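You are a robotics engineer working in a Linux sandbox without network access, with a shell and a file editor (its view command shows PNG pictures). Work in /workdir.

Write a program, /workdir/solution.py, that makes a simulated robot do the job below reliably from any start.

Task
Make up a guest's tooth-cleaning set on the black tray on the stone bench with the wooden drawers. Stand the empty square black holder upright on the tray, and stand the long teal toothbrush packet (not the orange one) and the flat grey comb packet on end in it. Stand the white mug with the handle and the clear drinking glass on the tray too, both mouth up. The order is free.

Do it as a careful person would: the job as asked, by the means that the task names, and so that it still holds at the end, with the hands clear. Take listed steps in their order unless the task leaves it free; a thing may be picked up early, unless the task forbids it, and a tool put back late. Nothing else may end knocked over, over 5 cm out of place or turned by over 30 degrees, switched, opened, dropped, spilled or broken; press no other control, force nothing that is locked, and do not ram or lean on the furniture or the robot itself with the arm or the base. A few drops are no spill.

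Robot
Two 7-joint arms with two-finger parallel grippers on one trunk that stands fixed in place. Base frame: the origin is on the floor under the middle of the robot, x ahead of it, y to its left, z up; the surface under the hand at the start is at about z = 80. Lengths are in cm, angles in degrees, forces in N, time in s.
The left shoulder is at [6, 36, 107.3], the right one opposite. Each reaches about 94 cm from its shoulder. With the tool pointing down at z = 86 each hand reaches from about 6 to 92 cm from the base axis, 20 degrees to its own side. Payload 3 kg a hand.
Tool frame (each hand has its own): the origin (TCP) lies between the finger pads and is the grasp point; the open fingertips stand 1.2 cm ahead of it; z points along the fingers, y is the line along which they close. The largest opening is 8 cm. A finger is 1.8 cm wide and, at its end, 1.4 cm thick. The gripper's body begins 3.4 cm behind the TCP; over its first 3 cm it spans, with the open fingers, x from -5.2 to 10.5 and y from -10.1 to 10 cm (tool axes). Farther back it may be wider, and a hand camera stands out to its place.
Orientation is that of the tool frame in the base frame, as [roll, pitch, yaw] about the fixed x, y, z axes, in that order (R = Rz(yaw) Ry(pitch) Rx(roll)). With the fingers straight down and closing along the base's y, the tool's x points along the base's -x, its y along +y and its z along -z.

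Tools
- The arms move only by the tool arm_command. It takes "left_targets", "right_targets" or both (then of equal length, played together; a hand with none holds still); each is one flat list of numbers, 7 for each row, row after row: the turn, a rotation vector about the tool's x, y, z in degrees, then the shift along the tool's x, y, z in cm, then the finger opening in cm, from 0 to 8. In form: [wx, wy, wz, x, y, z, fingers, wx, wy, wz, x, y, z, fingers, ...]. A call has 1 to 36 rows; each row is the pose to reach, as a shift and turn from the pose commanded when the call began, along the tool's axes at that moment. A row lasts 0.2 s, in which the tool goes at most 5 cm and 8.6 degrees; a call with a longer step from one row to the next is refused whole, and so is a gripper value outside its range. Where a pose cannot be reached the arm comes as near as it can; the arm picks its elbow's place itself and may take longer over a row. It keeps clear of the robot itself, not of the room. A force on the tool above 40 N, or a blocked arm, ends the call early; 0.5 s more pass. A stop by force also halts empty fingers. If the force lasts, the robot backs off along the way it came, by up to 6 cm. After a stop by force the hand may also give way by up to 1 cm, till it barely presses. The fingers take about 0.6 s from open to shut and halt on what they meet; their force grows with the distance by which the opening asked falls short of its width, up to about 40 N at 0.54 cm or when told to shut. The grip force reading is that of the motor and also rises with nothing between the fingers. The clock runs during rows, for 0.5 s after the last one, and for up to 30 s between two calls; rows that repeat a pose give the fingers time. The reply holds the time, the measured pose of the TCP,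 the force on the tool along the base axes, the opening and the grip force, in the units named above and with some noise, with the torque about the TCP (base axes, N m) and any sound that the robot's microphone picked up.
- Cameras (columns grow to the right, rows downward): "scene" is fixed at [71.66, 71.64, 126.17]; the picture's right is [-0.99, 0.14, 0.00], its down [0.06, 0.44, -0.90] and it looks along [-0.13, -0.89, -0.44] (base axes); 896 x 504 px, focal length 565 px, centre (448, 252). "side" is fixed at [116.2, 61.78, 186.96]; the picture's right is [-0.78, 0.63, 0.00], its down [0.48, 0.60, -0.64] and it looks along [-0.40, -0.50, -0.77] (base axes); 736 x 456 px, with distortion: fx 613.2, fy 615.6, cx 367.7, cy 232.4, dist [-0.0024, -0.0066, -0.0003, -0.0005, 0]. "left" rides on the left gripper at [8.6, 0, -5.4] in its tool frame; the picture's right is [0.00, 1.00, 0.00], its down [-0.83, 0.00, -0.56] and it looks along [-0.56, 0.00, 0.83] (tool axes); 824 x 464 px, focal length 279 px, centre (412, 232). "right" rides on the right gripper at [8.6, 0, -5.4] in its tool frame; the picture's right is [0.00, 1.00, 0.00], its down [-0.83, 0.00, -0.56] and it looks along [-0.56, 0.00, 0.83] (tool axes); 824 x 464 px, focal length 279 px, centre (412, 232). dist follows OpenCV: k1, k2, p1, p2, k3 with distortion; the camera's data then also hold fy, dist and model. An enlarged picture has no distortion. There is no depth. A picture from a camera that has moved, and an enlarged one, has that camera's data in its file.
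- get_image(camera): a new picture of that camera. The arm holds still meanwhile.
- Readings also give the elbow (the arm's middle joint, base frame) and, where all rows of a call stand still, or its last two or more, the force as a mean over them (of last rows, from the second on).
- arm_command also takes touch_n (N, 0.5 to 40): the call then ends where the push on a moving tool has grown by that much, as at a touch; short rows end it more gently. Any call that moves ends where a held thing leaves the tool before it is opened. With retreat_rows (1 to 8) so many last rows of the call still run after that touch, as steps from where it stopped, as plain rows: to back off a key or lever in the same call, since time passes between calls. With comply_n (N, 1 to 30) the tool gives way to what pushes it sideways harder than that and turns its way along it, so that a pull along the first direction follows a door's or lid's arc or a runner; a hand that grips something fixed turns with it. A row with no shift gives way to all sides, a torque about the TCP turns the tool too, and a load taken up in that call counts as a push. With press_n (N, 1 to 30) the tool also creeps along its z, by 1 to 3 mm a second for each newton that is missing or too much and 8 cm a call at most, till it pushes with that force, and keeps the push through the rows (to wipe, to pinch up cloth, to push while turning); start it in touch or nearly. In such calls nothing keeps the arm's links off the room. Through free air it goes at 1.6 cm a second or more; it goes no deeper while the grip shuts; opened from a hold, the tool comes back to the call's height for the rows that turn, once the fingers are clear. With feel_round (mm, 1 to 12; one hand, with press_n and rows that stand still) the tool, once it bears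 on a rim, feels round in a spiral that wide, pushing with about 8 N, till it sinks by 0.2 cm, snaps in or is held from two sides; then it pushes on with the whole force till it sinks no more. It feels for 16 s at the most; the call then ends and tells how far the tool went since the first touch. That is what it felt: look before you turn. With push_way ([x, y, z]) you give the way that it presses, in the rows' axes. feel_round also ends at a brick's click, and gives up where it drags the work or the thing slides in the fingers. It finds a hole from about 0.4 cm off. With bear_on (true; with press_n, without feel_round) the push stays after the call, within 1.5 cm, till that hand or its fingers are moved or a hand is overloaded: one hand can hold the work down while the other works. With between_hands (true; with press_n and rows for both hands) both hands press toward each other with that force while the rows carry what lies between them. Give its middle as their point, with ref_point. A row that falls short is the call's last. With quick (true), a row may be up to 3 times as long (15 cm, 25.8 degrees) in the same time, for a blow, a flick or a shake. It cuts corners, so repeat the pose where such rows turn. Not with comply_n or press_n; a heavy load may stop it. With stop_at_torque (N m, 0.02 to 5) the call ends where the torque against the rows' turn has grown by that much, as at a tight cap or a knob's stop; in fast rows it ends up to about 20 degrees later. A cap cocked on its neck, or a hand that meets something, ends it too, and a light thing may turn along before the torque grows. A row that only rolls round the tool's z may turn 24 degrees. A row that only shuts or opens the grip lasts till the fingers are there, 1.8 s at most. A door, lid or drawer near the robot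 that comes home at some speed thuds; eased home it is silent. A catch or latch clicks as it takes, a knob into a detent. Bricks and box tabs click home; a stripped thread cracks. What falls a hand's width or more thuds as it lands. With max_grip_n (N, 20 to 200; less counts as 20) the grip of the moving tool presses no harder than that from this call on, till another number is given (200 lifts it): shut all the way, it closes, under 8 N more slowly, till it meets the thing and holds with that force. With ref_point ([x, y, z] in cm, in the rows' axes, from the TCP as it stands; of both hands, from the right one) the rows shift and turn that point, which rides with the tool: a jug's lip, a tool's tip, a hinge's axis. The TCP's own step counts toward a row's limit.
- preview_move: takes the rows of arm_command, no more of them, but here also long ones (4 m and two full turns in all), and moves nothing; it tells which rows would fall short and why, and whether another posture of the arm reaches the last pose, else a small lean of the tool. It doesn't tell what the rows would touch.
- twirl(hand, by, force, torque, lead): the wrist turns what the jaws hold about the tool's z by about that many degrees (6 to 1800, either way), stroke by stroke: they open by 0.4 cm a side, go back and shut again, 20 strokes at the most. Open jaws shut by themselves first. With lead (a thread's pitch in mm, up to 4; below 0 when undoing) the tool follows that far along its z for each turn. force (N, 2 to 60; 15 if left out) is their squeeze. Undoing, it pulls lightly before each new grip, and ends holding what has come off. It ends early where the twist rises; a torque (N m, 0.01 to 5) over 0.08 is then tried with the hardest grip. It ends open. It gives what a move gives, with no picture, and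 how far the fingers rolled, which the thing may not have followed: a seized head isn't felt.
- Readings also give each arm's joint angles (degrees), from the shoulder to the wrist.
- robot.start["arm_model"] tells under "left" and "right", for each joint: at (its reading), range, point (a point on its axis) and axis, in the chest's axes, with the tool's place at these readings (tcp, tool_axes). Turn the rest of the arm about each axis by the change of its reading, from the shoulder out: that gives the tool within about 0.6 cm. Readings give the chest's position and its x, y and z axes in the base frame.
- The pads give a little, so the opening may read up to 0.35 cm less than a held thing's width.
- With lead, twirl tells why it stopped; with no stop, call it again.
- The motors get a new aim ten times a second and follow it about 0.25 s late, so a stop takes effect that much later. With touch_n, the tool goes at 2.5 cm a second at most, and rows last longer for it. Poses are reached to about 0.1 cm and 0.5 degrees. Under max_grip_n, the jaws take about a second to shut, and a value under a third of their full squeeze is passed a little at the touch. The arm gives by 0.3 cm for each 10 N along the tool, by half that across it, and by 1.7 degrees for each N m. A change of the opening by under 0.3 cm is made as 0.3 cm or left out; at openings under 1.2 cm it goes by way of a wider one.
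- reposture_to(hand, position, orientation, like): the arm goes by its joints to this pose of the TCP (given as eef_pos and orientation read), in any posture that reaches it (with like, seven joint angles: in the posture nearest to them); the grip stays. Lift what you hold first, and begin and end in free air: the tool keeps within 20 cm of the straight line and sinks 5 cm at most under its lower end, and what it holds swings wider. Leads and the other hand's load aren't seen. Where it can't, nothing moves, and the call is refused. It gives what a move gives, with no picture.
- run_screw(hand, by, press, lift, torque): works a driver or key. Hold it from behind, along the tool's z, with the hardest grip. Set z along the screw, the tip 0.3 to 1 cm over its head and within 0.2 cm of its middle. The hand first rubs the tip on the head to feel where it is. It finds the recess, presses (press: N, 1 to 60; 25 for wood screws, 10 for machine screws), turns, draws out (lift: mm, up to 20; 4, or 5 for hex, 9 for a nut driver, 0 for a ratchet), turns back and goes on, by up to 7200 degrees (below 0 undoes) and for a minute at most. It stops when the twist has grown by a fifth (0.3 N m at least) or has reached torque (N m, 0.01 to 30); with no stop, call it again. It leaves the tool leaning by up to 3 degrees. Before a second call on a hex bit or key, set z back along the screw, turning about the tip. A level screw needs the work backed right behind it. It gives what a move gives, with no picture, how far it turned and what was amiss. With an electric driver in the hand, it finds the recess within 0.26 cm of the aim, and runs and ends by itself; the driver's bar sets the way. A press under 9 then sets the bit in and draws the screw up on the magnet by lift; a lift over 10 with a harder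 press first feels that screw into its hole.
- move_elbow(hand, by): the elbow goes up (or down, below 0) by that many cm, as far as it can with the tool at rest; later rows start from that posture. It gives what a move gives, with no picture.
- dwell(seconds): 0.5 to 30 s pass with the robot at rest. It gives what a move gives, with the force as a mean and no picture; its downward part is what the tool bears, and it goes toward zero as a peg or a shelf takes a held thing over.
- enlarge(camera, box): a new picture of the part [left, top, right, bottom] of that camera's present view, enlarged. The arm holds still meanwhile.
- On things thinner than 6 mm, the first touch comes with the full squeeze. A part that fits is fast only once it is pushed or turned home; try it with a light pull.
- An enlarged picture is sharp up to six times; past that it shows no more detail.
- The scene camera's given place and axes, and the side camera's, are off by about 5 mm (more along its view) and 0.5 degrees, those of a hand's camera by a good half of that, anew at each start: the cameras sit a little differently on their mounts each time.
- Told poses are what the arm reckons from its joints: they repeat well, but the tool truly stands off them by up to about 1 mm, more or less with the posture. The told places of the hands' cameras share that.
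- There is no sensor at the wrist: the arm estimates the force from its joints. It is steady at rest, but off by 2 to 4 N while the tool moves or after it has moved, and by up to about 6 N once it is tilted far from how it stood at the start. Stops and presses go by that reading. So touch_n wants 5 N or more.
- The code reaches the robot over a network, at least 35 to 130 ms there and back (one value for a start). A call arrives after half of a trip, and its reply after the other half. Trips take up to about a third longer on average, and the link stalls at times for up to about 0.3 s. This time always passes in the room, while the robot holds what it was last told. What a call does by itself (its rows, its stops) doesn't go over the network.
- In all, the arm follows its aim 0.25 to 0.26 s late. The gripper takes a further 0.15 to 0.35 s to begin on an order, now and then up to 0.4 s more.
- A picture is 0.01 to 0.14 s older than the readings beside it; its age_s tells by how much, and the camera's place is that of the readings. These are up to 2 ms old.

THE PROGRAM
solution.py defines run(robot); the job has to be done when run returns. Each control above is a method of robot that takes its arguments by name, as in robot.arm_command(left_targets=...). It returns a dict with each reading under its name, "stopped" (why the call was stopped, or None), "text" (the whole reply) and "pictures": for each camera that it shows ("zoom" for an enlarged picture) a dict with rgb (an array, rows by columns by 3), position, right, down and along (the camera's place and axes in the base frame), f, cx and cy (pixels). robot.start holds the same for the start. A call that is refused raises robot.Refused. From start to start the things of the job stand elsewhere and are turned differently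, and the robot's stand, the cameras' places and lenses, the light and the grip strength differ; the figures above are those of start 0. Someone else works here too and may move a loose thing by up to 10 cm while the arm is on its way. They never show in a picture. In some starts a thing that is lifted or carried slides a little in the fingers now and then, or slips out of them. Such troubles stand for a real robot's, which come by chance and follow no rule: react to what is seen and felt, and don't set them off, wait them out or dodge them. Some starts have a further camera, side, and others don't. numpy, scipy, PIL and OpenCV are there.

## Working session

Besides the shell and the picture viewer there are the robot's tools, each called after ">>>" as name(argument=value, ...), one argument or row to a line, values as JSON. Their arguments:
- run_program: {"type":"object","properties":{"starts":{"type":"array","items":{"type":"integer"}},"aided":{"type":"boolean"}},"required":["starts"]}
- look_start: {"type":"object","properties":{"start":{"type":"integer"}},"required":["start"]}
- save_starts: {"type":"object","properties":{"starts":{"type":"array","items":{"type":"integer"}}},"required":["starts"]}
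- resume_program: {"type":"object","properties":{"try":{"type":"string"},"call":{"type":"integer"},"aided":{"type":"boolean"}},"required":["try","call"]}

Start 0 reads:
time_s: 0.0
left_eef_pos: [55.16, 15.46, 108.57]
left_orientation: [-180.0, 0.0, 179.9]
left_force: [0.0, 0.0, 0.0]
left_moment: [0.0, 0.0, 0.0]
left_grip_width: 8.0
left_grip_force: 0.0
left_joint angles: [17.5, -3.1, 5.1, 120.0, 0.3, 63.1, 22.4]
left_elbow: [12.01, 33.31, 139.3]
right_eef_pos: [57.82, -35.68, 110.53]
right_orientation: [-180.0, 0.0, 180.0]
right_force: [0.0, 0.0, 0.0]
right_moment: [0.0, 0.0, 0.0]
right_grip_width: 8.0
right_grip_force: 0.2
right_joint angles: [0.1, -6.4, 0.3, 120.9, 0.0, 65.5, 0.4]
right_elbow: [10.6, -35.99, 139.6]
chest position: [-0.01, -0.01, 107.3]
chest axes: [[1.0, -0.0004, 0.0], [0.0004, 1.0, 0.0], [0.0, 0.0, 1.0]]
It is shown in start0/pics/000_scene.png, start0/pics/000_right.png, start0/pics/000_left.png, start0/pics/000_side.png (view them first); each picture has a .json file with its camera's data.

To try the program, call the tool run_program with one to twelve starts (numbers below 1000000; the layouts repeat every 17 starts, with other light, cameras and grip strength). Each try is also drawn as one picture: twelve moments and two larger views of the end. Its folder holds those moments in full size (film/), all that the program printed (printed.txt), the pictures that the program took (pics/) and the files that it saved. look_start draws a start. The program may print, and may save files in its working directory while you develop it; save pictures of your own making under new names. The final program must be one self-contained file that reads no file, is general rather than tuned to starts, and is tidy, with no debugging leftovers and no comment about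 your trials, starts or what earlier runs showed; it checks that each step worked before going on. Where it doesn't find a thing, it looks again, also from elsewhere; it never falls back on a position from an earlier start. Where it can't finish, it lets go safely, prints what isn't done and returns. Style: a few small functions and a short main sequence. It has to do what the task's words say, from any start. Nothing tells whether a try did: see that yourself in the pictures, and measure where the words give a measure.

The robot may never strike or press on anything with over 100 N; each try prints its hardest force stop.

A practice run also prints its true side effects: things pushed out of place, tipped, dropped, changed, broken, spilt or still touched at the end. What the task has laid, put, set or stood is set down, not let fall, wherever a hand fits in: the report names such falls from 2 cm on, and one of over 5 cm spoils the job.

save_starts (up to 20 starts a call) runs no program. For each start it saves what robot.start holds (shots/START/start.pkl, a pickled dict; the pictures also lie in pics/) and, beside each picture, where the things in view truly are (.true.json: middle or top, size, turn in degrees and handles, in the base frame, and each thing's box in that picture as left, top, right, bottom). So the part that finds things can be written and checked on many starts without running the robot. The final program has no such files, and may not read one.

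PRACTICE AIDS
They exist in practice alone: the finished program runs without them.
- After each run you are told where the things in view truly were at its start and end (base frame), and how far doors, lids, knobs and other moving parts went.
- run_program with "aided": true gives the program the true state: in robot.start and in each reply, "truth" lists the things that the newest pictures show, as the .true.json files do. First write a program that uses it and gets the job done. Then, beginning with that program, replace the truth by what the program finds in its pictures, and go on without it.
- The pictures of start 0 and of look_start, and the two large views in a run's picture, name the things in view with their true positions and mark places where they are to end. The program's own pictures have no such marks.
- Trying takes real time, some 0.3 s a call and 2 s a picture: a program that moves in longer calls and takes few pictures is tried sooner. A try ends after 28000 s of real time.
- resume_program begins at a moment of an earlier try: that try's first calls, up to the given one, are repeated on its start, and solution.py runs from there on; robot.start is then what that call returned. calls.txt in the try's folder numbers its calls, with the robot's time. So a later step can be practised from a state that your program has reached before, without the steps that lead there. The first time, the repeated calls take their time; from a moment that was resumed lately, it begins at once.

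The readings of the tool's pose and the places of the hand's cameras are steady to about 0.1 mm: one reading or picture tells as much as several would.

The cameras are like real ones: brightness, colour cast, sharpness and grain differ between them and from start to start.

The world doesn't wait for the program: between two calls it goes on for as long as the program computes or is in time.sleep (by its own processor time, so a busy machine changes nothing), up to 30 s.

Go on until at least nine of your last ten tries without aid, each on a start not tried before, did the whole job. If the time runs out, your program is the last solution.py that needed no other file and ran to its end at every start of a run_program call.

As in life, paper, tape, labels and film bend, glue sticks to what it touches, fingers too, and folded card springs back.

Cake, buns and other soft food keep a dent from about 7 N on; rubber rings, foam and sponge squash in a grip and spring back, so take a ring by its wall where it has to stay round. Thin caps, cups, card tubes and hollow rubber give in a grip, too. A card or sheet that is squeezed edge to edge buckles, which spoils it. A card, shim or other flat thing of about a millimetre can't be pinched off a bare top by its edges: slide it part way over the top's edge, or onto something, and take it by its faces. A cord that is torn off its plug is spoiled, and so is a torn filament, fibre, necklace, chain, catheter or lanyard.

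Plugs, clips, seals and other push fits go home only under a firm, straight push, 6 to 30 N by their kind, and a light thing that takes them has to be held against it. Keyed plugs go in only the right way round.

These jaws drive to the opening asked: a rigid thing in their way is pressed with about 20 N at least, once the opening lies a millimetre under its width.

```bash
cd /workdir; ls -laR . | head -50; for f in start0/pics/*.json; do echo $f; cat $f; echo; done; nproc; free -g; python3 -V; pip list 2>/dev/null
```

```text
.:
total 16
drwxr-xr-x  4 agent agent 4096 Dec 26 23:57 .
drwxr-xr-x 22 root  root  4096 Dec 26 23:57 ..
drwxr-xr-x  2 agent agent 4096 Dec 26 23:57 pics
drwxr-xr-x  3 agent agent 4096 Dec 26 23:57 start0

./pics:
total 8
drwxr-xr-x 2 agent agent 4096 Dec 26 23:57 .
drwxr-xr-x 4 agent agent 4096 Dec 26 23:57 ..

./start0:
total 12
drwxr-xr-x 3 agent agent 4096 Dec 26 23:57 .
drwxr-xr-x 4 agent agent 4096 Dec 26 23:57 ..
drwxr-xr-x 2 agent agent 4096 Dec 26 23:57 pics

./start0/pics:
total 1924
drwxr-xr-x 2 agent agent   4096 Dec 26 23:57 .
drwxr-xr-x 3 agent agent   4096 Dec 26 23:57 ..
-rw-r--r-- 1 agent agent    192 Jan  1  1970 000_left.json
-rw-r--r-- 1 agent agent 417845 Jan  1  1970 000_left.png
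-rw-r--r-- 1 agent agent    193 Jan  1  1970 000_right.json
-rw-r--r-- 1 agent agent 525393 Jan  1  1970 000_right.png
-rw-r--r-- 1 agent agent    196 Jan  1  1970 000_scene.json
-rw-r--r-- 1 agent agent 554969 Jan  1  1970 000_scene.png
-rw-r--r-- 1 agent agent    277 Jan  1  1970 000_side.json
-rw-r--r-- 1 agent agent 434960 Jan  1  1970 000_side.png
start0/pics/000_left.json
{"position": [46.6, 15.44, 114.1], "right": [0.0011, 1.0, 0.0005], "down": [0.8268, -0.0012, 0.5626], "along": [0.5626, -0.0002, -0.8268], "f": 279.2, "cx": 412.0, "cy": 232.0, "age_s": 0.023}
start0/pics/000_right.json
{"position": [49.29, -35.6, 115.98], "right": [-0.0002, 1.0, 0.0001], "down": [0.8261, 0.0001, 0.5635], "along": [0.5635, 0.0001, -0.8261], "f": 279.2, "cx": 412.0, "cy": 232.0, "age_s": 0.042}
start0/pics/000_scene.json
{"position": [71.66, 71.64, 126.17], "right": [-0.9895, 0.1449, 0.0], "down": [0.0644, 0.4401, -0.8956], "along": [-0.1297, -0.8862, -0.4448], "f": 564.6, "cx": 448.0, "cy": 252.0, "age_s": 0.036}
start0/pics/000_side.json
{"position": [116.2, 61.78, 186.96], "right": [-0.7791, 0.6269, 0.0], "down": [0.4797, 0.5961, -0.6439], "along": [-0.4037, -0.5016, -0.7651], "f": 613.2, "cx": 367.7, "cy": 232.4, "fy": 615.6, "dist": [-0.0024, -0.0066, -0.0003, -0.0005, 0], "model": "radial", "age_s": 0.026}
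2
               total        used        free      shared  buff/cache   available
Mem:               3           0           3           0           0           3
Swap:              0           0           0
Python 3.13.15
```

View /workdir/start0/pics/000_scene.png

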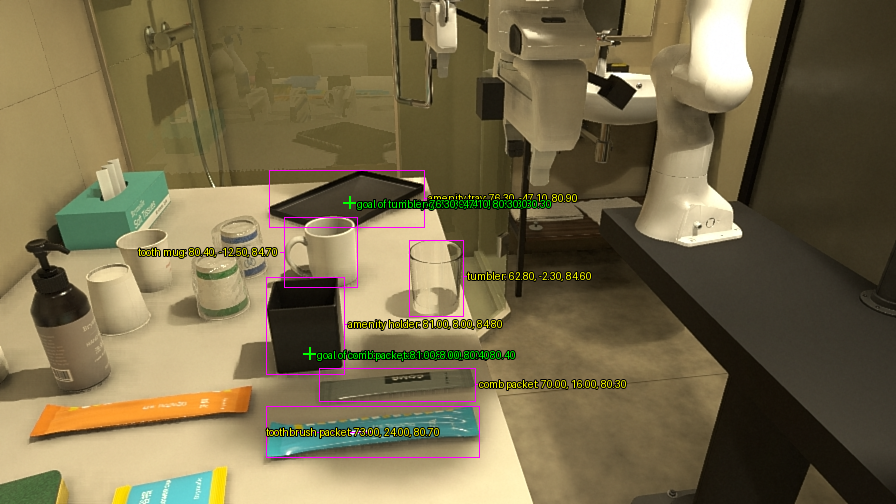

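View /workdir/start0/pics/000_side.png

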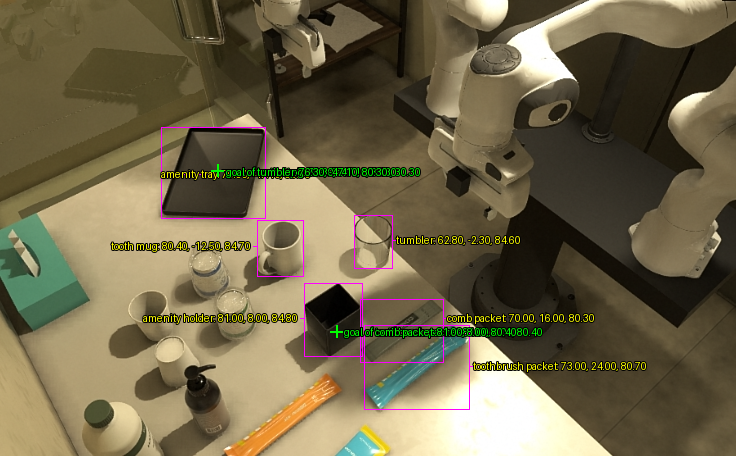

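View /workdir/start0/pics/000_left.png

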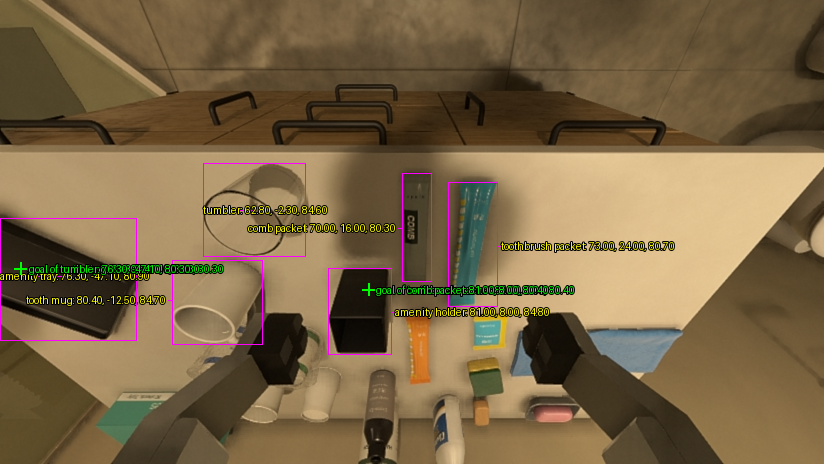

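View /workdir/start0/pics/000_right.png

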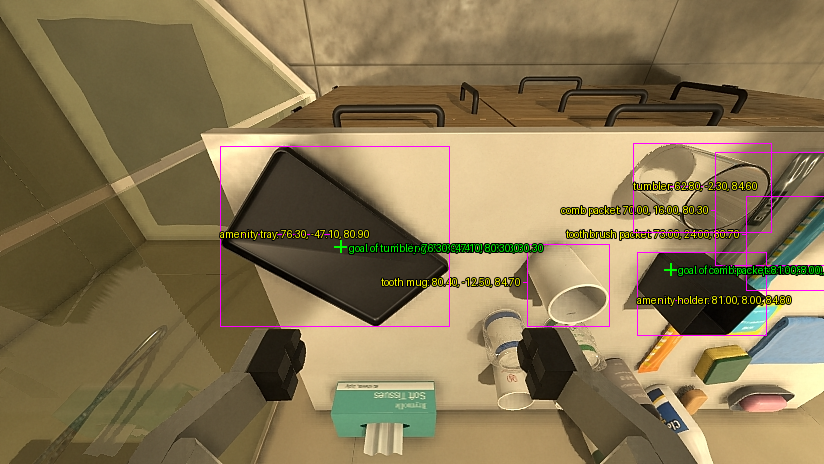

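>>> save_starts(
  starts=[0,1,2,3,4,5,6,7,8,9,10,11,12,13,14,15,16],
)

```text
shots/0: start.pkl, pics/000_scene.true.json, pics/000_right.true.json, pics/000_left.true.json, pics/000_side.true.json
shots/1: start.pkl, pics/000_scene.true.json, pics/000_right.true.json, pics/000_left.true.json, pics/000_side.true.json
shots/2: start.pkl, pics/000_scene.true.json, pics/000_right.true.json, pics/000_left.true.json, pics/000_side.true.json
shots/3: start.pkl, pics/000_scene.true.json, pics/000_right.true.json, pics/000_left.true.json, pics/000_side.true.json
shots/4: start.pkl, pics/000_scene.true.json, pics/000_right.true.json, pics/000_left.true.json, pics/000_side.true.json
shots/5: start.pkl, pics/000_scene.true.json, pics/000_right.true.json, pics/000_left.true.json, pics/000_side.true.json
shots/6: start.pkl, pics/000_scene.true.json, pics/000_right.true.json, pics/000_left.true.json, pics/000_side.true.json
shots/7: start.pkl, pics/000_scene.true.json, pics/000_right.true.json, pics/000_left.true.json, pics/000_side.true.json
shots/8: start.pkl, pics/000_scene.true.json, pics/000_right.true.json, pics/000_left.true.json, pics/000_side.true.json
shots/9: start.pkl, pics/000_scene.true.json, pics/000_right.true.json, pics/000_left.true.json, pics/000_side.true.json
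shots/10: start.pkl, pics/000_scene.true.json, pics/000_right.true.json, pics/000_left.true.json, pics/000_side.true.json
shots/11: start.pkl, pics/000_scene.true.json, pics/000_right.true.json, pics/000_left.true.json, pics/000_side.true.json
shots/12: start.pkl, pics/000_scene.true.json, pics/000_right.true.json, pics/000_left.true.json, pics/000_side.true.json
shots/13: start.pkl, pics/000_scene.true.json, pics/000_right.true.json, pics/000_left.true.json, pics/000_side.true.json
shots/14: start.pkl, pics/000_scene.true.json, pics/000_right.true.json, pics/000_left.true.json, pics/000_side.true.json
shots/15: start.pkl, pics/000_scene.true.json, pics/000_right.true.json, pics/000_left.true.json, pics/000_side.true.json
shots/16: start.pkl, pics/000_scene.true.json, pics/000_right.true.json, pics/000_left.true.json, pics/000_side.true.json
```

```bash
cd /workdir; ls shots/0 shots/0/pics; cat shots/0/pics/000_scene.true.json; echo; python3 -c "
import pickle,numpy as np
d=pickle.load(open('shots/0/start.pkl','rb'))
def show(d,p=''):
    for k,v in d.items():
        if isinstance(v,dict): print(p+k); show(v,p+'  ')
        elif isinstance(v,np.ndarray): print(p+k, v.shape if v.size>20 else v)
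        else: print(p+k, repr(v))
show(d)
import cv2,scipy,PIL
print(cv2.__version__,scipy.__version__,np.__version__,PIL.__version__)
"; python3 -c "import matplotlib" ; python3 -c "import sklearn"; python3 -c "import torch"; which gcc g++
```

```text
shots/0:
pics
start.pkl

shots/0/pics:
000_left.json
000_left.png
000_left.true.json
000_right.json
000_right.png
000_right.true.json
000_scene.json
000_scene.png
000_scene.true.json
000_side.json
000_side.png
000_side.true.json
{"time_s": 0.0, "things": [{"name": "amenity holder", "centre": [81.0, 8.0, 84.8], "size": [8.4, 7.5, 9.7], "yaw": 180.0, "tilt": 0, "foot_top_z": [80.0, 89.7], "box": [266, 277, 344, 374]}, {"name": "amenity tray", "top": [76.3, -47.1, 80.3], "size": [18.0, 28.0], "yaw": -41.0}, {"name": "toothbrush packet", "centre": [73.0, 24.0, 80.7], "size": [4.7, 22.8, 1.4], "yaw": -90.0, "tilt": 0, "foot_top_z": [80.0, 81.4], "box": [266, 406, 479, 457]}, {"name": "spare amenity holder", "top": [81.0, 8.0, 80.4], "size": [7.6, 6.7], "yaw": 180.0}, {"name": "comb packet", "centre": [70.0, 16.0, 80.3], "size": [3.6, 19.0, 0.6], "yaw": -90.0, "tilt": 0, "foot_top_z": [80.0, 80.6], "box": [319, 368, 475, 401]}, {"name": "tooth mug", "centre": [80.4, -12.5, 84.7], "size": [11.6, 7.8, 9.5], "yaw": 15.0, "tilt": 0, "foot_top_z": [80.0, 89.5], "handles": [[85.6, -11.1, 85.5]], "box": [284, 217, 357, 287]}, {"name": "tumbler", "centre": [62.8, -2.3, 84.6], "size": [8.0, 7.8, 9.2], "yaw": 54.0, "tilt": 0, "foot_top_z": [80.0, 89.2], "box": [409, 240, 463, 316]}, {"name": "amenity tray", "centre": [76.3, -47.1, 80.9], "size": [20.0, 30.0, 1.8], "yaw": -41.0, "tilt": 0, "foot_top_z": [80.0, 81.8], "box": [269, 170, 424, 227]}]}
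stopped None
text 'time_s: 0.0\nleft_eef_pos: [55.16, 15.46, 108.57]\nleft_orientation: [-180.0, 0.0, 179.9]\nleft_force: [0.0, 0.0, 0.0]\nleft_moment: [0.0, 0.0, 0.0]\nleft_grip_width: 8.0\nleft_grip_force: 0.0\nleft_joint angles: [17.5, -3.1, 5.1, 120.0, 0.3, 63.1, 22.4]\nleft_elbow: [12.01, 33.31, 139.3]\nright_eef_pos: [57.82, -35.68, 110.53]\nright_orientation: [-180.0, 0.0, 180.0]\nright_force: [0.0, 0.0, 0.0]\nright_moment: [0.0, 0.0, 0.0]\nright_grip_width: 8.0\nright_grip_force: 0.2\nright_joint angles: [0.1, -6.4, 0.3, 120.9, 0.0, 65.5, 0.4]\nright_elbow: [10.6, -35.99, 139.6]\nchest position: [-0.01, -0.01, 107.3]\nchest axes: [[1.0, -0.0004, 0.0], [0.0004, 1.0, 0.0], [0.0, 0.0, 1.0]]'
time_s 0.0
left_eef_pos [55.16, 15.46, 108.57]
left_orientation [-180.0, 0.0, 179.9]
left_force [0.0, 0.0, 0.0]
left_moment [0.0, 0.0, 0.0]
left_grip_width 8.0
left_grip_force 0.0
left_joint angles [17.5, -3.1, 5.1, 120.0, 0.3, 63.1, 22.4]
left_elbow [12.01, 33.31, 139.3]
right_eef_pos [57.82, -35.68, 110.53]
right_orientation [-180.0, 0.0, 180.0]
right_force [0.0, 0.0, 0.0]
right_moment [0.0, 0.0, 0.0]
right_grip_width 8.0
right_grip_force 0.2
right_joint angles [0.1, -6.4, 0.3, 120.9, 0.0, 65.5, 0.4]
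right_elbow [10.6, -35.99, 139.6]
chest position [-0.01, -0.01, 107.3]
chest axes [[1.0, -0.0004, 0.0], [0.0004, 1.0, 0.0], [0.0, 0.0, 1.0]]
pictures
  scene
    position [ 71.66  71.64 126.17]
    right [-0.9895  0.1449  0.    ]
    down [ 0.0644  0.4401 -0.8956]
    along [-0.1297 -0.8862 -0.4448]
    f 564.6
    cx 448.0
    cy 252.0
    age_s 0.036
    rgb (504, 896, 3)
  right
    position [ 49.29 -35.6  115.98]
    right [-2.e-04  1.e+00  1.e-04]
    down [8.261e-01 1.000e-04 5.635e-01]
    along [ 5.635e-01  1.000e-04 -8.261e-01]
    f 279.2
    cx 412.0
    cy 232.0
    age_s 0.042
    rgb (464, 824, 3)
  left
    position [ 46.6   15.44 114.1 ]
    right [1.1e-03 1.0e+00 5.0e-04]
    down [ 0.8268 -0.0012  0.5626]
    along [ 5.626e-01 -2.000e-04 -8.268e-01]
    f 279.2
    cx 412.0
    cy 232.0
    age_s 0.023
    rgb (464, 824, 3)
  side
    position [116.2   61.78 186.96]
    right [-0.7791  0.6269  0.    ]
    down [ 0.4797  0.5961 -0.6439]
    along [-0.4037 -0.5016 -0.7651]
    f 613.2
    cx 367.7
    cy 232.4
    fy 615.6
    dist [-0.0024 -0.0066 -0.0003 -0.0005  0.    ]
    model 'radial'
    age_s 0.026
    rgb (456, 736, 3)
arm_model
  left
    at [17.51, -3.11, 5.07, 120.01, 0.3, 63.13, 22.37]
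    range [[-164.0, 164.0], [-99.0, 99.0], [-164.0, 164.0], [6.0, 174.0], [-164.0, 164.0], [-33.0, 179.0], [-209.0, 119.0]]
    point [[6.0, 36.0, 0.0], [6.0, 36.0, 0.0], [4.37, 36.52, 31.55], [11.97, 33.35, 32.0], [47.05, 18.82, 21.97], [47.05, 18.82, 21.97], [55.18, 15.46, 11.26]]
    axis [[0.0, 0.0, -1.0], [0.3009, 0.9537, 0.0], [0.0517, -0.0163, -0.9985], [0.3839, 0.9234, 0.0048], [-0.8242, 0.3403, 0.4527], [0.3817, 0.9243, 0.0001], [0.0008, -0.0005, 1.0]]
    slides [False, False, False, False, False, False, False]
    tcp [55.17, 15.47, 1.26]
    tool_axes [[-1.0, 0.0013, 0.0008], [0.0013, 1.0, 0.0005], [-0.0008, 0.0005, -1.0]]
  right
    at [0.1, -6.44, 0.28, 120.92, 0.02, 65.49, 0.36]
    range [[-164.0, 164.0], [-99.0, 99.0], [-164.0, 164.0], [6.0, 174.0], [-164.0, 164.0], [-33.0, 179.0], [-209.0, 119.0]]
    point [[6.0, -36.0, 0.0], [6.0, -36.0, 0.0], [2.46, -36.01, 31.4], [10.66, -35.95, 32.33], [49.02, -35.7, 23.92], [49.02, -35.7, 23.92], [57.83, -35.64, 13.22]]
    axis [[0.0, 0.0, 1.0], [-0.0018, 1.0, 0.0], [-0.1121, -0.0002, 0.9937], [-0.0067, 1.0, -0.0005], [0.9101, 0.0058, -0.4144], [-0.0065, 1.0, -0.0002], [0.0005, -0.0002, -1.0]]
    slides [False, False, False, False, False, False, False]
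    tcp [57.83, -35.65, 3.22]
    tool_axes [[-1.0, -0.0003, -0.0005], [-0.0003, 1.0, -0.0002], [0.0005, -0.0002, -1.0]]
4.12.0 1.16.1 2.3.5 12.3.0Traceback (most recent call last):
  File "<string>", line 1, in <module>
    import matplotlib
ModuleNotFoundError: No module named 'matplotlib'
Traceback (most recent call last):
  File "<string>", line 1, in <module>
    import sklearn
ModuleNotFoundError: No module named 'sklearn'
Traceback (most recent call last):
  File "<string>", line 1, in <module>
    import torch
ModuleNotFoundError: No module named 'torch'
which: no gcc in (/usr/local/sbin:/usr/local/bin:/usr/sbin:/usr/bin:/sbin:/bin)
which: no g++ in (/usr/local/sbin:/usr/local/bin:/usr/sbin:/usr/bin:/sbin:/bin)
```

```bash
cd /workdir; mkdir -p dev; cat > dev/lst.py <<'E'
import pickle,json,glob,sys,os
for s in map(int,sys.argv[1:]):
    d=pickle.load(open(f'shots/{s}/start.pkl','rb'))
    print('==',s,'L',d['left_eef_pos'],'R',d['right_eef_pos'],'chest',d['chest position'],list(d['pictures']), 'scene',d['pictures']['scene']['position'],d['pictures']['scene']['f'],d['pictures']['left']['f'])
    seen={}
    for f in glob.glob(f'shots/{s}/pics/*.true.json'):
        for t in json.load(open(f))['things']:
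            if 'centre' in t: seen[t['name']]=t
    for n,t in sorted(seen.items()):
        print('   ',n,t['centre'],t['size'],t['yaw'],t['tilt'],t['foot_top_z'],t.get('handles',''))
E
python3 dev/lst.py $(seq 0 16)
```

```text
== 0 L [55.16, 15.46, 108.57] R [57.82, -35.68, 110.53] chest [-0.01, -0.01, 107.3] ['scene', 'right', 'left', 'side'] scene [ 71.66  71.64 126.17] 564.6 279.2
    amenity holder [81.0, 8.0, 84.8] [8.4, 7.5, 9.7] 180.0 0 [80.0, 89.7] 
    amenity tray [76.3, -47.1, 80.9] [20.0, 30.0, 1.8] -41.0 0 [80.0, 81.8] 
    comb packet [70.0, 16.0, 80.3] [3.6, 19.0, 0.6] -90.0 0 [80.0, 80.6] 
    tooth mug [80.4, -12.5, 84.7] [11.6, 7.8, 9.5] 15.0 0 [80.0, 89.5] [[85.6, -11.1, 85.5]]
    toothbrush packet [73.0, 24.0, 80.7] [4.7, 22.8, 1.4] -90.0 0 [80.0, 81.4] 
    tumbler [62.8, -2.3, 84.6] [8.0, 7.8, 9.2] 54.0 0 [80.0, 89.2] 
== 1 L [49.59, 19.04, 104.73] R [46.63, -28.32, 105.51] chest [-0.01, 0.0, 107.29] ['scene', 'right', 'left', 'side'] scene [ 72.06  74.62 128.96] 539.8 279.2
    amenity holder [76.0, 13.0, 84.8] [8.4, 7.5, 9.7] 180.0 0 [80.0, 89.7] 
    amenity tray [74.3, -38.3, 80.9] [20.0, 30.0, 1.8] -68.0 0 [80.0, 81.8] 
    comb packet [65.0, 21.0, 80.3] [3.6, 19.0, 0.6] -90.0 0 [80.0, 80.6] 
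    tooth mug [71.6, -9.6, 84.7] [11.6, 7.8, 9.5] 4.0 0 [80.0, 89.5] [[76.9, -9.2, 85.5]]
    toothbrush packet [68.0, 29.0, 80.7] [4.7, 22.8, 1.4] -90.0 0 [80.0, 81.4] 
    tumbler [61.2, 7.0, 84.6] [8.0, 7.8, 9.2] -151.0 0 [80.0, 89.2] 
== 2 L [53.15, 14.67, 105.55] R [57.11, -38.06, 104.97] chest [0.0, -0.01, 107.29] ['scene', 'right', 'left', 'side'] scene [ 44.08  99.2  142.44] 692.4 279.2
    amenity holder [76.0, 3.0, 84.8] [8.4, 7.5, 9.7] 180.0 0 [80.0, 89.7] 
    amenity tray [64.7, -28.7, 80.9] [20.0, 30.0, 1.8] 84.0 0 [80.0, 81.8] 
    blue-banded cup [89.0, -23.0, 84.2] [7.0, 7.0, 8.3] 30.0 180 [80.0, 88.3] Traceback (most recent call last):
  File "/workdir/dev/lst.py", line 10, in <module>
    print('   ',n,t['centre'],t['size'],t['yaw'],t['tilt'],t['foot_top_z'],t.get('handles',''))
                              ~^^^^^^^^
KeyError: 'size'
```

```bash
cd /workdir; cat > dev/mont.py <<'E'
import pickle,sys,numpy as np,cv2
cam=sys.argv[1]; out=sys.argv[2]; ss=list(map(int,sys.argv[3:]))
ims=[]
for s in ss:
    d=pickle.load(open(f'shots/{s}/start.pkl','rb'))
    im=d['pictures'][cam]['rgb'][...,::-1].copy()
    im=cv2.resize(im,(660,372),interpolation=cv2.INTER_AREA)
    cv2.putText(im,str(s),(5,25),0,0.8,(0,0,255),2)
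    ims.append(im)
while len(ims)%3: ims.append(ims[0]*0)
cv2.imwrite(out,np.vstack([np.hstack(ims[i:i+3]) for i in range(0,len(ims),3)]))
E
python3 dev/mont.py scene dev/m1.png 0 1 2 3 4 5 6 7 8;python3 dev/mont.py scene dev/m2.png 9 10 11 12 13 14 15 16
```

```text
(no output)
```

```bash
cd /workdir; cat > dev/lst.py <<'E'
import pickle,json,glob,sys,os
for s in map(int,sys.argv[1:]):
    d=pickle.load(open(f'shots/{s}/start.pkl','rb'))
    print('==',s,'L',d['left_eef_pos'],'R',d['right_eef_pos'],list(d['pictures']), 'scene',d['pictures']['scene']['position'],d['pictures']['scene']['f'],d['pictures']['left']['f'])
    seen={}
    for f in glob.glob(f'shots/{s}/pics/*.true.json'):
        for t in json.load(open(f))['things']:
            if 'centre' in t: seen[t['name']]=t
    for n,t in sorted(seen.items()):
        print('   ',n,*[v for k,v in t.items() if k not in('name','box')])
E
python3 dev/lst.py $(seq 0 16)
```

```text
== 0 L [55.16, 15.46, 108.57] R [57.82, -35.68, 110.53] ['scene', 'right', 'left', 'side'] scene [ 71.66  71.64 126.17] 564.6 279.2
    amenity holder [81.0, 8.0, 84.8] [8.4, 7.5, 9.7] 180.0 0 [80.0, 89.7]
    amenity tray [76.3, -47.1, 80.9] [20.0, 30.0, 1.8] -41.0 0 [80.0, 81.8]
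    comb packet [70.0, 16.0, 80.3] [3.6, 19.0, 0.6] -90.0 0 [80.0, 80.6]
    tooth mug [80.4, -12.5, 84.7] [11.6, 7.8, 9.5] 15.0 0 [80.0, 89.5] [[85.6, -11.1, 85.5]]
    toothbrush packet [73.0, 24.0, 80.7] [4.7, 22.8, 1.4] -90.0 0 [80.0, 81.4]
    tumbler [62.8, -2.3, 84.6] [8.0, 7.8, 9.2] 54.0 0 [80.0, 89.2]
== 1 L [49.59, 19.04, 104.73] R [46.63, -28.32, 105.51] ['scene', 'right', 'left', 'side'] scene [ 72.06  74.62 128.96] 539.8 279.2
    amenity holder [76.0, 13.0, 84.8] [8.4, 7.5, 9.7] 180.0 0 [80.0, 89.7]
    amenity tray [74.3, -38.3, 80.9] [20.0, 30.0, 1.8] -68.0 0 [80.0, 81.8]
    comb packet [65.0, 21.0, 80.3] [3.6, 19.0, 0.6] -90.0 0 [80.0, 80.6]
    tooth mug [71.6, -9.6, 84.7] [11.6, 7.8, 9.5] 4.0 0 [80.0, 89.5] [[76.9, -9.2, 85.5]]
    toothbrush packet [68.0, 29.0, 80.7] [4.7, 22.8, 1.4] -90.0 0 [80.0, 81.4]
    tumbler [61.2, 7.0, 84.6] [8.0, 7.8, 9.2] -151.0 0 [80.0, 89.2]
== 2 L [53.15, 14.67, 105.55] R [57.11, -38.06, 104.97] ['scene', 'right', 'left', 'side'] scene [ 44.08  99.2  142.44] 692.4 279.2
    amenity holder [76.0, 3.0, 84.8] [8.4, 7.5, 9.7] 180.0 0 [80.0, 89.7]
    amenity tray [64.7, -28.7, 80.9] [20.0, 30.0, 1.8] 84.0 0 [80.0, 81.8]
    blue-banded cup [89.0, -23.0, 84.2] [7.0, 7.0, 8.3] 30.0 180 [80.0, 88.3]
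    blue-banded cup's bag [89.0, -23.1, 84.8] [[87.8, -27.7, 88.1], [93.1, -22.0, 86.7], [89.0, -19.1, 81.7], [85.2, -23.0, 80.0]] 88.7
    comb drawer [73.6, -44.2, 66.5] [[51.9, -44.2, 70.5]] slides [-1.0, 0.0, 0.0] 0.0 [0.0, 38.0]
    comb packet [65.0, 13.5, 80.3] [3.6, 19.0, 0.6] 89.0 0 [80.0, 80.6]
    shower cap packet [88.0, 25.5, 80.5] [[83.2, 21.8, 80.6], [93.6, 23.0, 80.6], [92.8, 29.2, 80.6], [82.5, 27.9, 80.6]] 81.1
    tooth mug [74.2, -9.0, 84.7] [11.6, 7.8, 9.5] 180.0 0 [80.0, 89.5] [[68.8, -9.0, 85.5]]
    toothbrush packet [68.0, 19.0, 80.7] [4.7, 22.8, 1.4] -90.0 0 [80.0, 81.4]
    tumbler [61.6, 0.4, 84.6] [8.0, 7.8, 9.2] 72.0 0 [80.0, 89.2]
== 3 L [55.16, 16.54, 110.73] R [60.96, -31.82, 101.95] ['scene', 'right', 'left', 'side'] scene [ 11.58  58.89 123.6 ] 671.0 279.2
    amenity holder [76.0, 13.0, 84.8] [8.4, 7.5, 9.7] 180.0 0 [80.0, 89.7]
    amenity tray [72.2, -33.5, 80.9] [20.0, 30.0, 1.8] 109.0 0 [80.0, 81.8]
    blue-banded cup [89.0, -13.0, 84.2] [7.0, 7.0, 8.3] 30.0 180 [80.0, 88.3]
    blue-banded cup's bag [89.0, -13.1, 84.8] [[87.8, -17.7, 88.1], [93.1, -12.0, 86.7], [89.0, -9.1, 81.7], [85.2, -13.0, 80.0]] 88.7
    comb drawer [73.6, -34.2, 66.5] [[51.9, -34.2, 70.5]] slides [-1.0, 0.0, 0.0] 0.0 [0.0, 38.0]
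    comb packet [65.0, 21.0, 80.3] [3.6, 19.0, 0.6] -90.0 0 [80.0, 80.6]
    tooth mug [72.4, -4.1, 84.7] [11.6, 7.8, 9.5] -50.0 0 [80.0, 89.5] [[75.8, -8.2, 85.5]]
    toothbrush packet [68.0, 29.0, 80.7] [4.7, 22.8, 1.4] -90.0 0 [80.0, 81.4]
    tumbler [57.9, -0.5, 84.6] [8.0, 7.8, 9.2] -2.0 0 [80.0, 89.2]
== 4 L [54.04, 18.05, 108.47] R [54.4, -30.34, 108.36] ['scene', 'right', 'left', 'side'] scene [ 38.52  76.35 120.19] 692.4 279.2
    amenity holder [76.0, 13.0, 84.8] [8.4, 7.5, 9.7] -180.0 0 [80.0, 89.7]
    amenity tray [67.6, -31.9, 80.9] [20.0, 30.0, 1.8] -81.0 0 [80.0, 81.8]
    comb packet [65.0, 21.0, 80.3] [3.6, 19.0, 0.6] -90.0 0 [80.0, 80.6]
    tooth mug [60.5, -5.5, 84.7] [11.6, 7.8, 9.5] -118.0 0 [80.0, 89.5] [[57.9, -10.2, 85.5]]
    toothbrush packet [68.0, 29.0, 80.7] [4.7, 22.8, 1.4] -90.0 0 [80.0, 81.4]
    tumbler [57.7, 8.5, 84.6] [8.0, 7.8, 9.2] -38.0 0 [80.0, 89.2]
== 5 L [57.23, 13.9, 108.03] R [43.1, -38.27, 104.98] ['scene', 'right', 'left', 'side'] scene [ 86.96  64.5  127.54] 554.6 279.2
    amenity holder [76.0, 3.0, 84.8] [8.4, 7.5, 9.7] -180.0 0 [80.0, 89.7]
    amenity tray [69.4, -55.9, 80.9] [20.0, 30.0, 1.8] -73.0 0 [80.0, 81.8]
    comb packet [65.0, 11.0, 80.3] [3.6, 19.0, 0.6] -90.0 0 [80.0, 80.6]
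    shower cap packet [88.0, 25.5, 80.5] [[83.2, 21.8, 80.6], [93.5, 23.1, 80.6], [92.8, 29.2, 80.6], [82.5, 27.9, 80.6]] 81.1
    tooth mug [58.9, -19.0, 84.7] [11.6, 7.8, 9.5] 168.0 0 [80.0, 89.5] [[53.7, -18.0, 85.5]]
    toothbrush packet [68.0, 19.0, 80.7] [4.7, 22.8, 1.4] -90.0 0 [80.0, 81.4]
    tumbler [57.1, 2.1, 84.6] [8.0, 7.8, 9.2] 111.0 0 [80.0, 89.2]
== 6 L [40.11, 60.34, 103.41] R [56.93, -29.4, 103.76] ['scene', 'right', 'left', 'side'] scene [108.11  91.09 139.02] 692.4 279.2
    amenity holder [76.0, 8.0, 84.8] [8.4, 7.5, 9.7] -180.0 0 [80.0, 89.7]
    amenity tray [71.2, -47.7, 80.9] [20.0, 30.0, 1.8] -41.0 0 [80.0, 81.8]
    blue-banded cup [89.0, -18.0, 84.2] [7.0, 7.0, 8.3] 30.0 180 [80.0, 88.3]
    blue-banded cup's bag [89.0, -18.0, 84.8] [[87.8, -22.6, 88.1], [93.1, -17.0, 86.7], [89.0, -14.1, 81.7], [85.2, -18.0, 80.0]] 88.7
    comb drawer [73.6, -39.1, 66.5] [[51.9, -39.1, 70.5]] slides [-1.0, 0.0, 0.0] 0.0 [0.0, 38.0]
    comb packet [65.0, 16.0, 80.3] [3.6, 19.0, 0.6] -90.0 0 [80.0, 80.6]
    green-banded cup [90.0, -6.0, 84.2] [7.0, 7.0, 8.3] 100.0 180 [80.0, 88.3]
    green-banded cup's bag [90.0, -5.9, 84.8] [[89.1, -9.7, 81.7], [93.7, -6.9, 80.0], [91.1, -1.4, 86.5], [86.3, -5.1, 81.7]] 88.7
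    tooth mug [74.2, -4.0, 84.7] [11.6, 7.8, 9.5] 180.0 0 [80.0, 89.5] [[68.8, -4.0, 85.5]]
    toothbrush packet [68.0, 24.0, 80.7] [4.7, 22.8, 1.4] -90.0 0 [80.0, 81.4]
    tumbler [61.2, 7.5, 84.6] [8.0, 7.8, 9.2] 123.0 0 [80.0, 89.2]
== 7 L [56.35, 21.98, 109.77] R [55.01, -17.34, 111.01] ['scene', 'right', 'left', 'side'] scene [109.22  65.26 117.91] 630.0 279.2
    amenity holder [76.0, 13.0, 84.8] [8.4, 7.5, 9.7] 180.0 0 [80.0, 89.7]
    amenity tray [65.2, -23.1, 80.9] [20.0, 30.0, 1.8] 158.0 0 [80.0, 81.8]
    blue-banded cup [89.0, -13.0, 84.2] [7.0, 7.0, 8.3] 30.0 180 [80.0, 88.3]
    blue-banded cup's bag [89.0, -13.1, 84.8] [[87.8, -17.7, 88.1], [93.1, -12.0, 86.7], [89.0, -9.1, 81.7], [85.2, -13.0, 80.0]] 88.7
    comb packet [65.0, 21.0, 80.3] [3.6, 19.0, 0.6] -90.0 0 [80.0, 80.6]
    tooth mug [74.2, 1.0, 84.7] [11.6, 7.8, 9.5] 180.0 0 [80.0, 89.5] [[68.9, 1.0, 85.5]]
    toothbrush packet [68.0, 29.0, 80.7] [4.7, 22.8, 1.4] -90.0 0 [80.0, 81.4]
    tumbler [58.2, 5.2, 84.6] [8.0, 7.8, 9.2] 73.0 0 [80.0, 89.2]
== 8 L [60.04, 23.74, 103.58] R [49.93, -25.23, 108.85] ['scene', 'right', 'left', 'side'] scene [ 95.29  64.7  127.89] 562.1 279.2
    amenity holder [76.0, 8.0, 84.8] [8.4, 7.5, 9.7] 180.0 0 [80.0, 89.7]
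    amenity tray [65.2, -30.9, 80.9] [20.0, 30.0, 1.8] -22.0 0 [80.0, 81.8]
    comb packet [65.0, 16.0, 80.3] [3.6, 19.0, 0.6] -90.0 0 [80.0, 80.6]
    cup drawer [73.6, 3.0, 66.5] [[51.9, 3.0, 70.5]] slides [-1.0, 0.0, 0.0] 0.0 [0.0, 38.0]
    dental kit drawer [73.6, 45.1, 66.5] [[51.9, 45.1, 70.5]] slides [-1.0, 0.0, 0.0] 0.0 [0.0, 38.0]
    shower cap packet [88.0, 30.5, 80.5] [[83.2, 26.8, 80.6], [93.6, 28.0, 80.6], [92.8, 34.2, 80.6], [82.5, 32.9, 80.6]] 81.1
    tooth mug [74.2, -4.0, 84.7] [11.6, 7.8, 9.5] 180.0 0 [80.0, 89.5] [[68.8, -4.0, 85.5]]
    toothbrush packet [94.0, 17.0, 80.7] [4.7, 22.8, 1.4] -88.0 0 [80.0, 81.4]
    tumbler [62.2, 3.7, 84.6] [8.0, 7.8, 9.2] 13.0 0 [80.0, 89.2]
== 9 L [55.75, 23.61, 102.23] R [58.68, -32.26, 104.22] ['scene', 'right', 'left', 'side'] scene [ 78.72  78.7  116.43] 626.0 279.2
    amenity holder [74.2, 10.0, 84.8] [8.4, 7.5, 9.7] -1.0 0 [80.0, 89.7]
    amenity tray [66.4, -30.1, 80.9] [20.0, 30.0, 1.8] 153.0 0 [80.0, 81.8]
    blue-banded cup [89.0, -13.0, 84.2] [7.0, 7.0, 8.3] 30.0 180 [80.0, 88.3]
    blue-banded cup's bag [89.0, -13.1, 84.8] [[87.8, -17.7, 88.1], [93.1, -12.0, 86.7], [89.0, -9.1, 81.7], [85.2, -13.0, 80.0]] 88.7
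    comb drawer [73.6, -34.2, 66.5] [[51.9, -34.2, 70.5]] slides [-1.0, 0.0, 0.0] 0.0 [0.0, 38.0]
    comb packet [65.0, 21.0, 80.3] [3.6, 19.0, 0.6] -90.0 0 [80.0, 80.6]
    cup drawer [73.6, 8.0, 66.5] [[51.9, 8.0, 70.5]] slides [-1.0, 0.0, 0.0] 0.0 [0.0, 38.0]
    shower cap packet [88.0, 35.5, 80.5] [[83.2, 31.8, 80.6], [93.6, 33.0, 80.6], [92.8, 39.2, 80.6], [82.5, 37.9, 80.6]] 81.1
    tooth mug [73.4, -4.7, 84.7] [11.6, 7.8, 9.5] -9.0 0 [80.0, 89.5] [[78.7, -5.6, 85.5]]
    toothbrush packet [94.0, 22.0, 80.7] [4.7, 22.8, 1.4] -88.0 0 [80.0, 81.4]
    tumbler [63.4, 6.2, 84.6] [8.0, 7.8, 9.2] 7.0 0 [80.0, 89.2]
== 10 L [65.72, 18.03, 107.07] R [54.86, -33.91, 108.49] ['scene', 'right', 'left', 'side'] scene [ -8.6  -64.48 131.43] 692.4 279.2
    amenity holder [70.8, -1.2, 84.8] [8.4, 7.5, 9.7] 179.0 0 [80.0, 89.7]
    amenity tray [69.6, -43.9, 80.9] [20.0, 30.0, 1.8] 113.0 0 [80.0, 81.8]
    blue-banded cup's bag [89.0, -18.1, 84.8] [[87.8, -22.7, 88.1], [93.1, -17.0, 86.7], [89.0, -14.1, 81.7], [85.2, -18.0, 80.0]] 88.7
    comb packet [60.0, 12.1, 80.3] [3.6, 19.0, 0.6] -47.0 0 [80.0, 80.6]
    cup drawer [73.6, 3.0, 66.5] [[51.9, 3.0, 70.5]] slides [-1.0, 0.0, 0.0] 0.0 [0.0, 38.0]
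    green-banded cup [90.0, -6.0, 84.2] [7.0, 7.0, 8.3] 100.0 180 [80.0, 88.3]
    green-banded cup's bag [90.0, -6.0, 84.8] [[89.1, -9.8, 81.7], [93.7, -7.0, 80.0], [91.1, -1.5, 86.5], [86.3, -5.1, 81.7]] 88.7
    pump collar [104.0, 9.0, 88.5] [3.2, 3.2, 14.9] -85.0 0 [81.0, 95.9]
    shower cap packet [88.0, 30.5, 80.5] [[83.2, 26.8, 80.6], [93.6, 28.0, 80.6], [92.8, 34.2, 80.6], [82.5, 32.9, 80.6]] 81.1
    spare soap pump [103.5, 9.1, 98.4] [[104.0, 9.0, 99.2]] slides [0.0, 0.0, -1.0] -0.0 [0.0, 1.3]
    tooth mug [75.9, -20.9, 84.7] [11.6, 7.8, 9.5] 23.0 0 [80.0, 89.5] [[80.9, -18.9, 85.5]]
    toothbrush packet [94.0, 17.0, 80.7] [4.7, 22.8, 1.4] -88.0 0 [80.0, 81.4]
    tumbler [58.3, -17.8, 84.6] [8.0, 7.8, 9.2] 148.0 0 [80.0, 89.2]
== 11 L [58.42, 20.0, 104.38] R [51.7, -26.69, 107.47] ['scene', 'right', 'left', 'side'] scene [ 68.02  75.35 119.94] 607.8 279.2
    amenity holder [76.0, 8.0, 84.8] [8.4, 7.5, 9.7] 180.0 0 [80.0, 89.7]
    amenity tray [65.3, -48.7, 80.9] [20.0, 30.0, 1.8] -109.0 0 [80.0, 81.8]
    blue-banded cup [89.0, -18.0, 84.2] [7.0, 7.0, 8.3] 30.0 180 [80.0, 88.3]
    blue-banded cup's bag [89.0, -18.1, 84.8] [[87.8, -22.7, 88.1], [93.1, -17.0, 86.7], [89.0, -14.1, 81.7], [85.2, -18.0, 80.0]] 88.7
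    comb packet [65.0, 16.0, 80.3] [3.6, 19.0, 0.6] -90.0 0 [80.0, 80.6]
    cup drawer [73.6, 3.0, 66.5] [[51.9, 3.0, 70.5]] slides [-1.0, 0.0, 0.0] 0.0 [0.0, 38.0]
    shower cap packet [88.0, 30.5, 80.5] [[83.2, 26.8, 80.6], [93.6, 28.0, 80.6], [92.8, 34.2, 80.6], [82.5, 32.9, 80.6]] 81.1
    tooth mug [71.4, -8.4, 84.7] [11.6, 7.8, 9.5] -100.0 0 [80.0, 89.5] [[70.4, -13.7, 85.5]]
    toothbrush packet [94.0, 17.0, 80.7] [4.7, 22.8, 1.4] -88.0 0 [80.0, 81.4]
    tumbler [57.9, 1.6, 84.6] [8.0, 7.8, 9.2] 12.0 0 [80.0, 89.2]
== 12 L [56.01, 15.93, 106.42] R [59.41, -25.5, 109.45] ['scene', 'right', 'left', 'side'] scene [ 93.95  66.32 128.81] 558.6 279.2
    amenity holder [76.0, 13.0, 84.8] [8.4, 7.5, 9.7] 180.0 0 [80.0, 89.7]
    amenity tray [66.3, -33.4, 80.9] [20.0, 30.0, 1.8] -103.0 0 [80.0, 81.8]
    blue-banded cup [89.0, -13.0, 84.2] [7.0, 7.0, 8.3] 30.0 180 [80.0, 88.3]
    blue-banded cup's bag [89.0, -13.1, 84.8] [[87.8, -17.7, 88.1], [93.1, -12.0, 86.7], [89.0, -9.1, 81.7], [85.2, -13.0, 80.0]] 88.7
    comb packet [65.0, 21.0, 80.3] [3.6, 19.0, 0.6] -90.0 0 [80.0, 80.6]
    cup drawer [73.6, 8.0, 66.5] [[51.9, 8.0, 70.5]] slides [-1.0, 0.0, 0.0] 0.0 [0.0, 38.0]
    green-banded cup [90.0, -1.0, 84.2] [7.0, 7.0, 8.3] 100.0 180 [80.0, 88.3]
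    green-banded cup's bag [90.0, -1.0, 84.8] [[89.1, -4.8, 81.7], [93.7, -2.0, 80.0], [91.1, 3.5, 86.5], [86.3, -0.1, 81.7]] 88.7
    tooth mug [74.2, 1.0, 84.7] [11.6, 7.8, 9.5] 180.0 0 [80.0, 89.5] [[68.9, 1.0, 85.5]]
    toothbrush packet [64.5, 26.7, 80.7] [4.7, 22.8, 1.4] -91.0 0 [80.0, 81.4]
    tumbler [70.9, -11.8, 84.6] [8.0, 7.8, 9.2] -1.0 0 [80.0, 89.2]
== 13 L [64.71, 14.68, 104.81] R [41.58, -30.41, 106.66] ['scene', 'right', 'left', 'side'] scene [ 71.9   66.43 128.08] 556.7 279.2
    amenity holder [76.0, 3.0, 84.8] [8.4, 7.5, 9.7] 180.0 0 [80.0, 89.7]
    amenity tray [69.4, -48.3, 80.9] [20.0, 30.0, 1.8] 64.0 0 [80.0, 81.8]
    comb packet [65.0, 11.0, 80.3] [3.6, 19.0, 0.6] -90.0 0 [80.0, 80.6]
    cup drawer [73.6, -2.0, 66.5] [[51.9, -2.0, 70.5]] slides [-1.0, 0.0, 0.0] 0.0 [0.0, 38.0]
    green-banded cup [90.0, -11.0, 84.2] [7.0, 7.0, 8.3] 100.0 180 [80.0, 88.3]
    green-banded cup's bag [90.0, -11.0, 84.8] [[89.1, -14.8, 81.7], [93.7, -12.0, 80.0], [91.1, -6.5, 86.5], [86.3, -10.1, 81.7]] 88.7
    hand wash bottle [104.0, 4.0, 87.5] [5.8, 5.7, 15.0] -85.0 0 [80.0, 95.0]
    pump collar [104.0, 4.0, 88.5] [3.2, 3.2, 14.9] -85.0 0 [81.0, 95.9]
    shower cap packet [88.0, 25.5, 80.5] [[83.2, 21.8, 80.6], [93.6, 23.0, 80.6], [92.8, 29.2, 80.6], [82.5, 27.9, 80.6]] 81.1
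    spare soap pump [103.5, 4.1, 98.4] [[104.0, 4.0, 99.2]] slides [0.0, 0.0, -1.0] -0.0 [0.0, 1.3]
    tooth mug [74.2, -9.0, 84.7] [11.6, 7.8, 9.5] 180.0 0 [80.0, 89.5] [[68.8, -9.0, 85.5]]
    toothbrush packet [94.0, 12.0, 80.7] [4.7, 22.8, 1.4] -88.0 0 [80.0, 81.4]
    tumbler [59.3, -3.0, 84.6] [8.0, 7.8, 9.2] -62.0 0 [80.0, 89.2]
== 14 L [63.18, 19.77, 106.16] R [52.81, -19.32, 104.42] ['scene', 'right', 'left', 'side'] scene [ 13.71 100.06 141.51] 692.4 279.2
    amenity holder [76.0, 13.0, 84.8] [8.4, 7.5, 9.7] 180.0 0 [80.0, 89.7]
    amenity tray [65.2, -27.2, 80.9] [20.0, 30.0, 1.8] -162.0 0 [80.0, 81.8]
    blue-banded cup [89.0, -13.0, 84.2] [7.0, 7.0, 8.3] 30.0 180 [80.0, 88.3]
    blue-banded cup's bag [89.0, -13.1, 84.8] [[87.8, -17.7, 88.1], [93.1, -12.0, 86.7], [89.0, -9.1, 81.7], [85.2, -13.0, 80.0]] 88.7
    comb packet [65.0, 21.0, 80.3] [3.6, 19.0, 0.6] -90.0 0 [80.0, 80.6]
    cup drawer [73.6, 8.0, 66.5] [[51.9, 8.0, 70.5]] slides [-1.0, 0.0, 0.0] 0.0 [0.0, 38.0]
    green-banded cup [90.0, -1.0, 84.2] [7.0, 7.0, 8.3] 100.0 180 [80.0, 88.3]
    green-banded cup's bag [90.0, -1.0, 84.8] [[89.1, -4.8, 81.7], [93.7, -2.0, 80.0], [91.1, 3.5, 86.5], [86.3, -0.1, 81.7]] 88.7
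    shower cap packet [88.0, 35.5, 80.5] [[83.2, 31.8, 80.6], [93.6, 33.0, 80.6], [92.8, 39.2, 80.6], [82.5, 37.9, 80.6]] 81.1
    spare soap pump [103.5, 14.1, 98.4] [[104.0, 14.0, 99.2]] slides [0.0, 0.0, -1.0] -0.0 [0.0, 1.3]
    tooth mug [72.9, -0.2, 84.7] [11.6, 7.8, 9.5] -77.0 0 [80.0, 89.5] [[74.2, -5.4, 85.5]]
    toothbrush packet [94.0, 22.0, 80.7] [4.7, 22.8, 1.4] -88.0 0 [80.0, 81.4]
    tumbler [59.1, -2.8, 84.6] [8.0, 7.8, 9.2] 84.0 0 [80.0, 89.2]
== 15 L [57.81, 28.15, 106.99] R [47.39, -24.99, 104.84] ['scene', 'right', 'left', 'side'] scene [ 35.82  74.63 113.57] 692.4 279.2
    amenity holder [81.0, 13.0, 84.8] [8.4, 7.5, 9.7] 180.0 0 [80.0, 89.7]
    amenity tray [76.7, -34.2, 80.9] [20.0, 30.0, 1.8] 111.0 0 [80.0, 81.8]
    comb packet [66.5, 21.1, 80.3] [3.6, 19.0, 0.6] -85.0 0 [80.0, 80.6]
    shower cap packet [93.0, 35.5, 80.5] [[88.2, 31.8, 80.6], [98.6, 33.0, 80.6], [97.8, 39.2, 80.6], [87.5, 37.9, 80.6]] 81.1
    tooth mug [79.2, 1.0, 84.7] [11.6, 7.8, 9.5] 180.0 0 [80.0, 89.5] [[73.9, 1.0, 85.5]]
    toothbrush packet [73.0, 29.0, 80.7] [4.7, 22.8, 1.4] -90.0 0 [80.0, 81.4]
    tumbler [64.3, 3.5, 84.6] [8.0, 7.8, 9.2] -42.0 0 [80.0, 89.2]
== 16 L [61.2, 13.32, 109.13] R [55.61, -38.79, 108.34] ['scene', 'right', 'left', 'side'] scene [107.66  58.52 120.19] 631.9 279.2
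    amenity holder [76.0, 3.0, 84.8] [8.4, 7.5, 9.7] -180.0 0 [80.0, 89.7]
    amenity tray [71.8, -47.7, 80.9] [20.0, 30.0, 1.8] -117.0 0 [80.0, 81.8]
    blue-banded cup [89.0, -23.0, 84.2] [7.0, 7.0, 8.3] 30.0 180 [80.0, 88.3]
    blue-banded cup's bag [89.0, -23.0, 84.8] [[87.8, -27.6, 88.1], [93.1, -22.0, 86.7], [89.0, -19.1, 81.7], [85.2, -23.0, 80.0]] 88.7
    comb packet [65.0, 11.0, 80.3] [3.6, 19.0, 0.6] -90.0 0 [80.0, 80.6]
    green-banded cup [90.0, -11.0, 84.2] [7.0, 7.0, 8.3] 100.0 180 [80.0, 88.3]
    green-banded cup's bag [90.0, -10.9, 84.8] [[89.1, -14.7, 81.7], [93.7, -11.9, 80.0], [91.1, -6.4, 86.5], [86.3, -10.1, 81.7]] 88.7
    shower cap packet [88.0, 25.5, 80.5] [[83.2, 21.8, 80.6], [93.5, 23.1, 80.6], [92.8, 29.2, 80.6], [82.5, 27.9, 80.6]] 81.1
    spare soap pump [103.5, 4.1, 98.4] [[104.0, 4.0, 99.2]] slides [0.0, 0.0, -1.0] -0.0 [0.0, 1.3]
    tooth mug [74.2, -9.0, 84.7] [11.6, 7.8, 9.5] 180.0 0 [80.0, 89.5] [[68.8, -9.0, 85.5]]
    toothbrush packet [94.0, 12.0, 80.7] [4.7, 22.8, 1.4] -88.0 0 [80.0, 81.4]
    tumbler [61.3, 0.8, 84.6] [8.0, 7.8, 9.2] 104.0 0 [80.0, 89.2]
```

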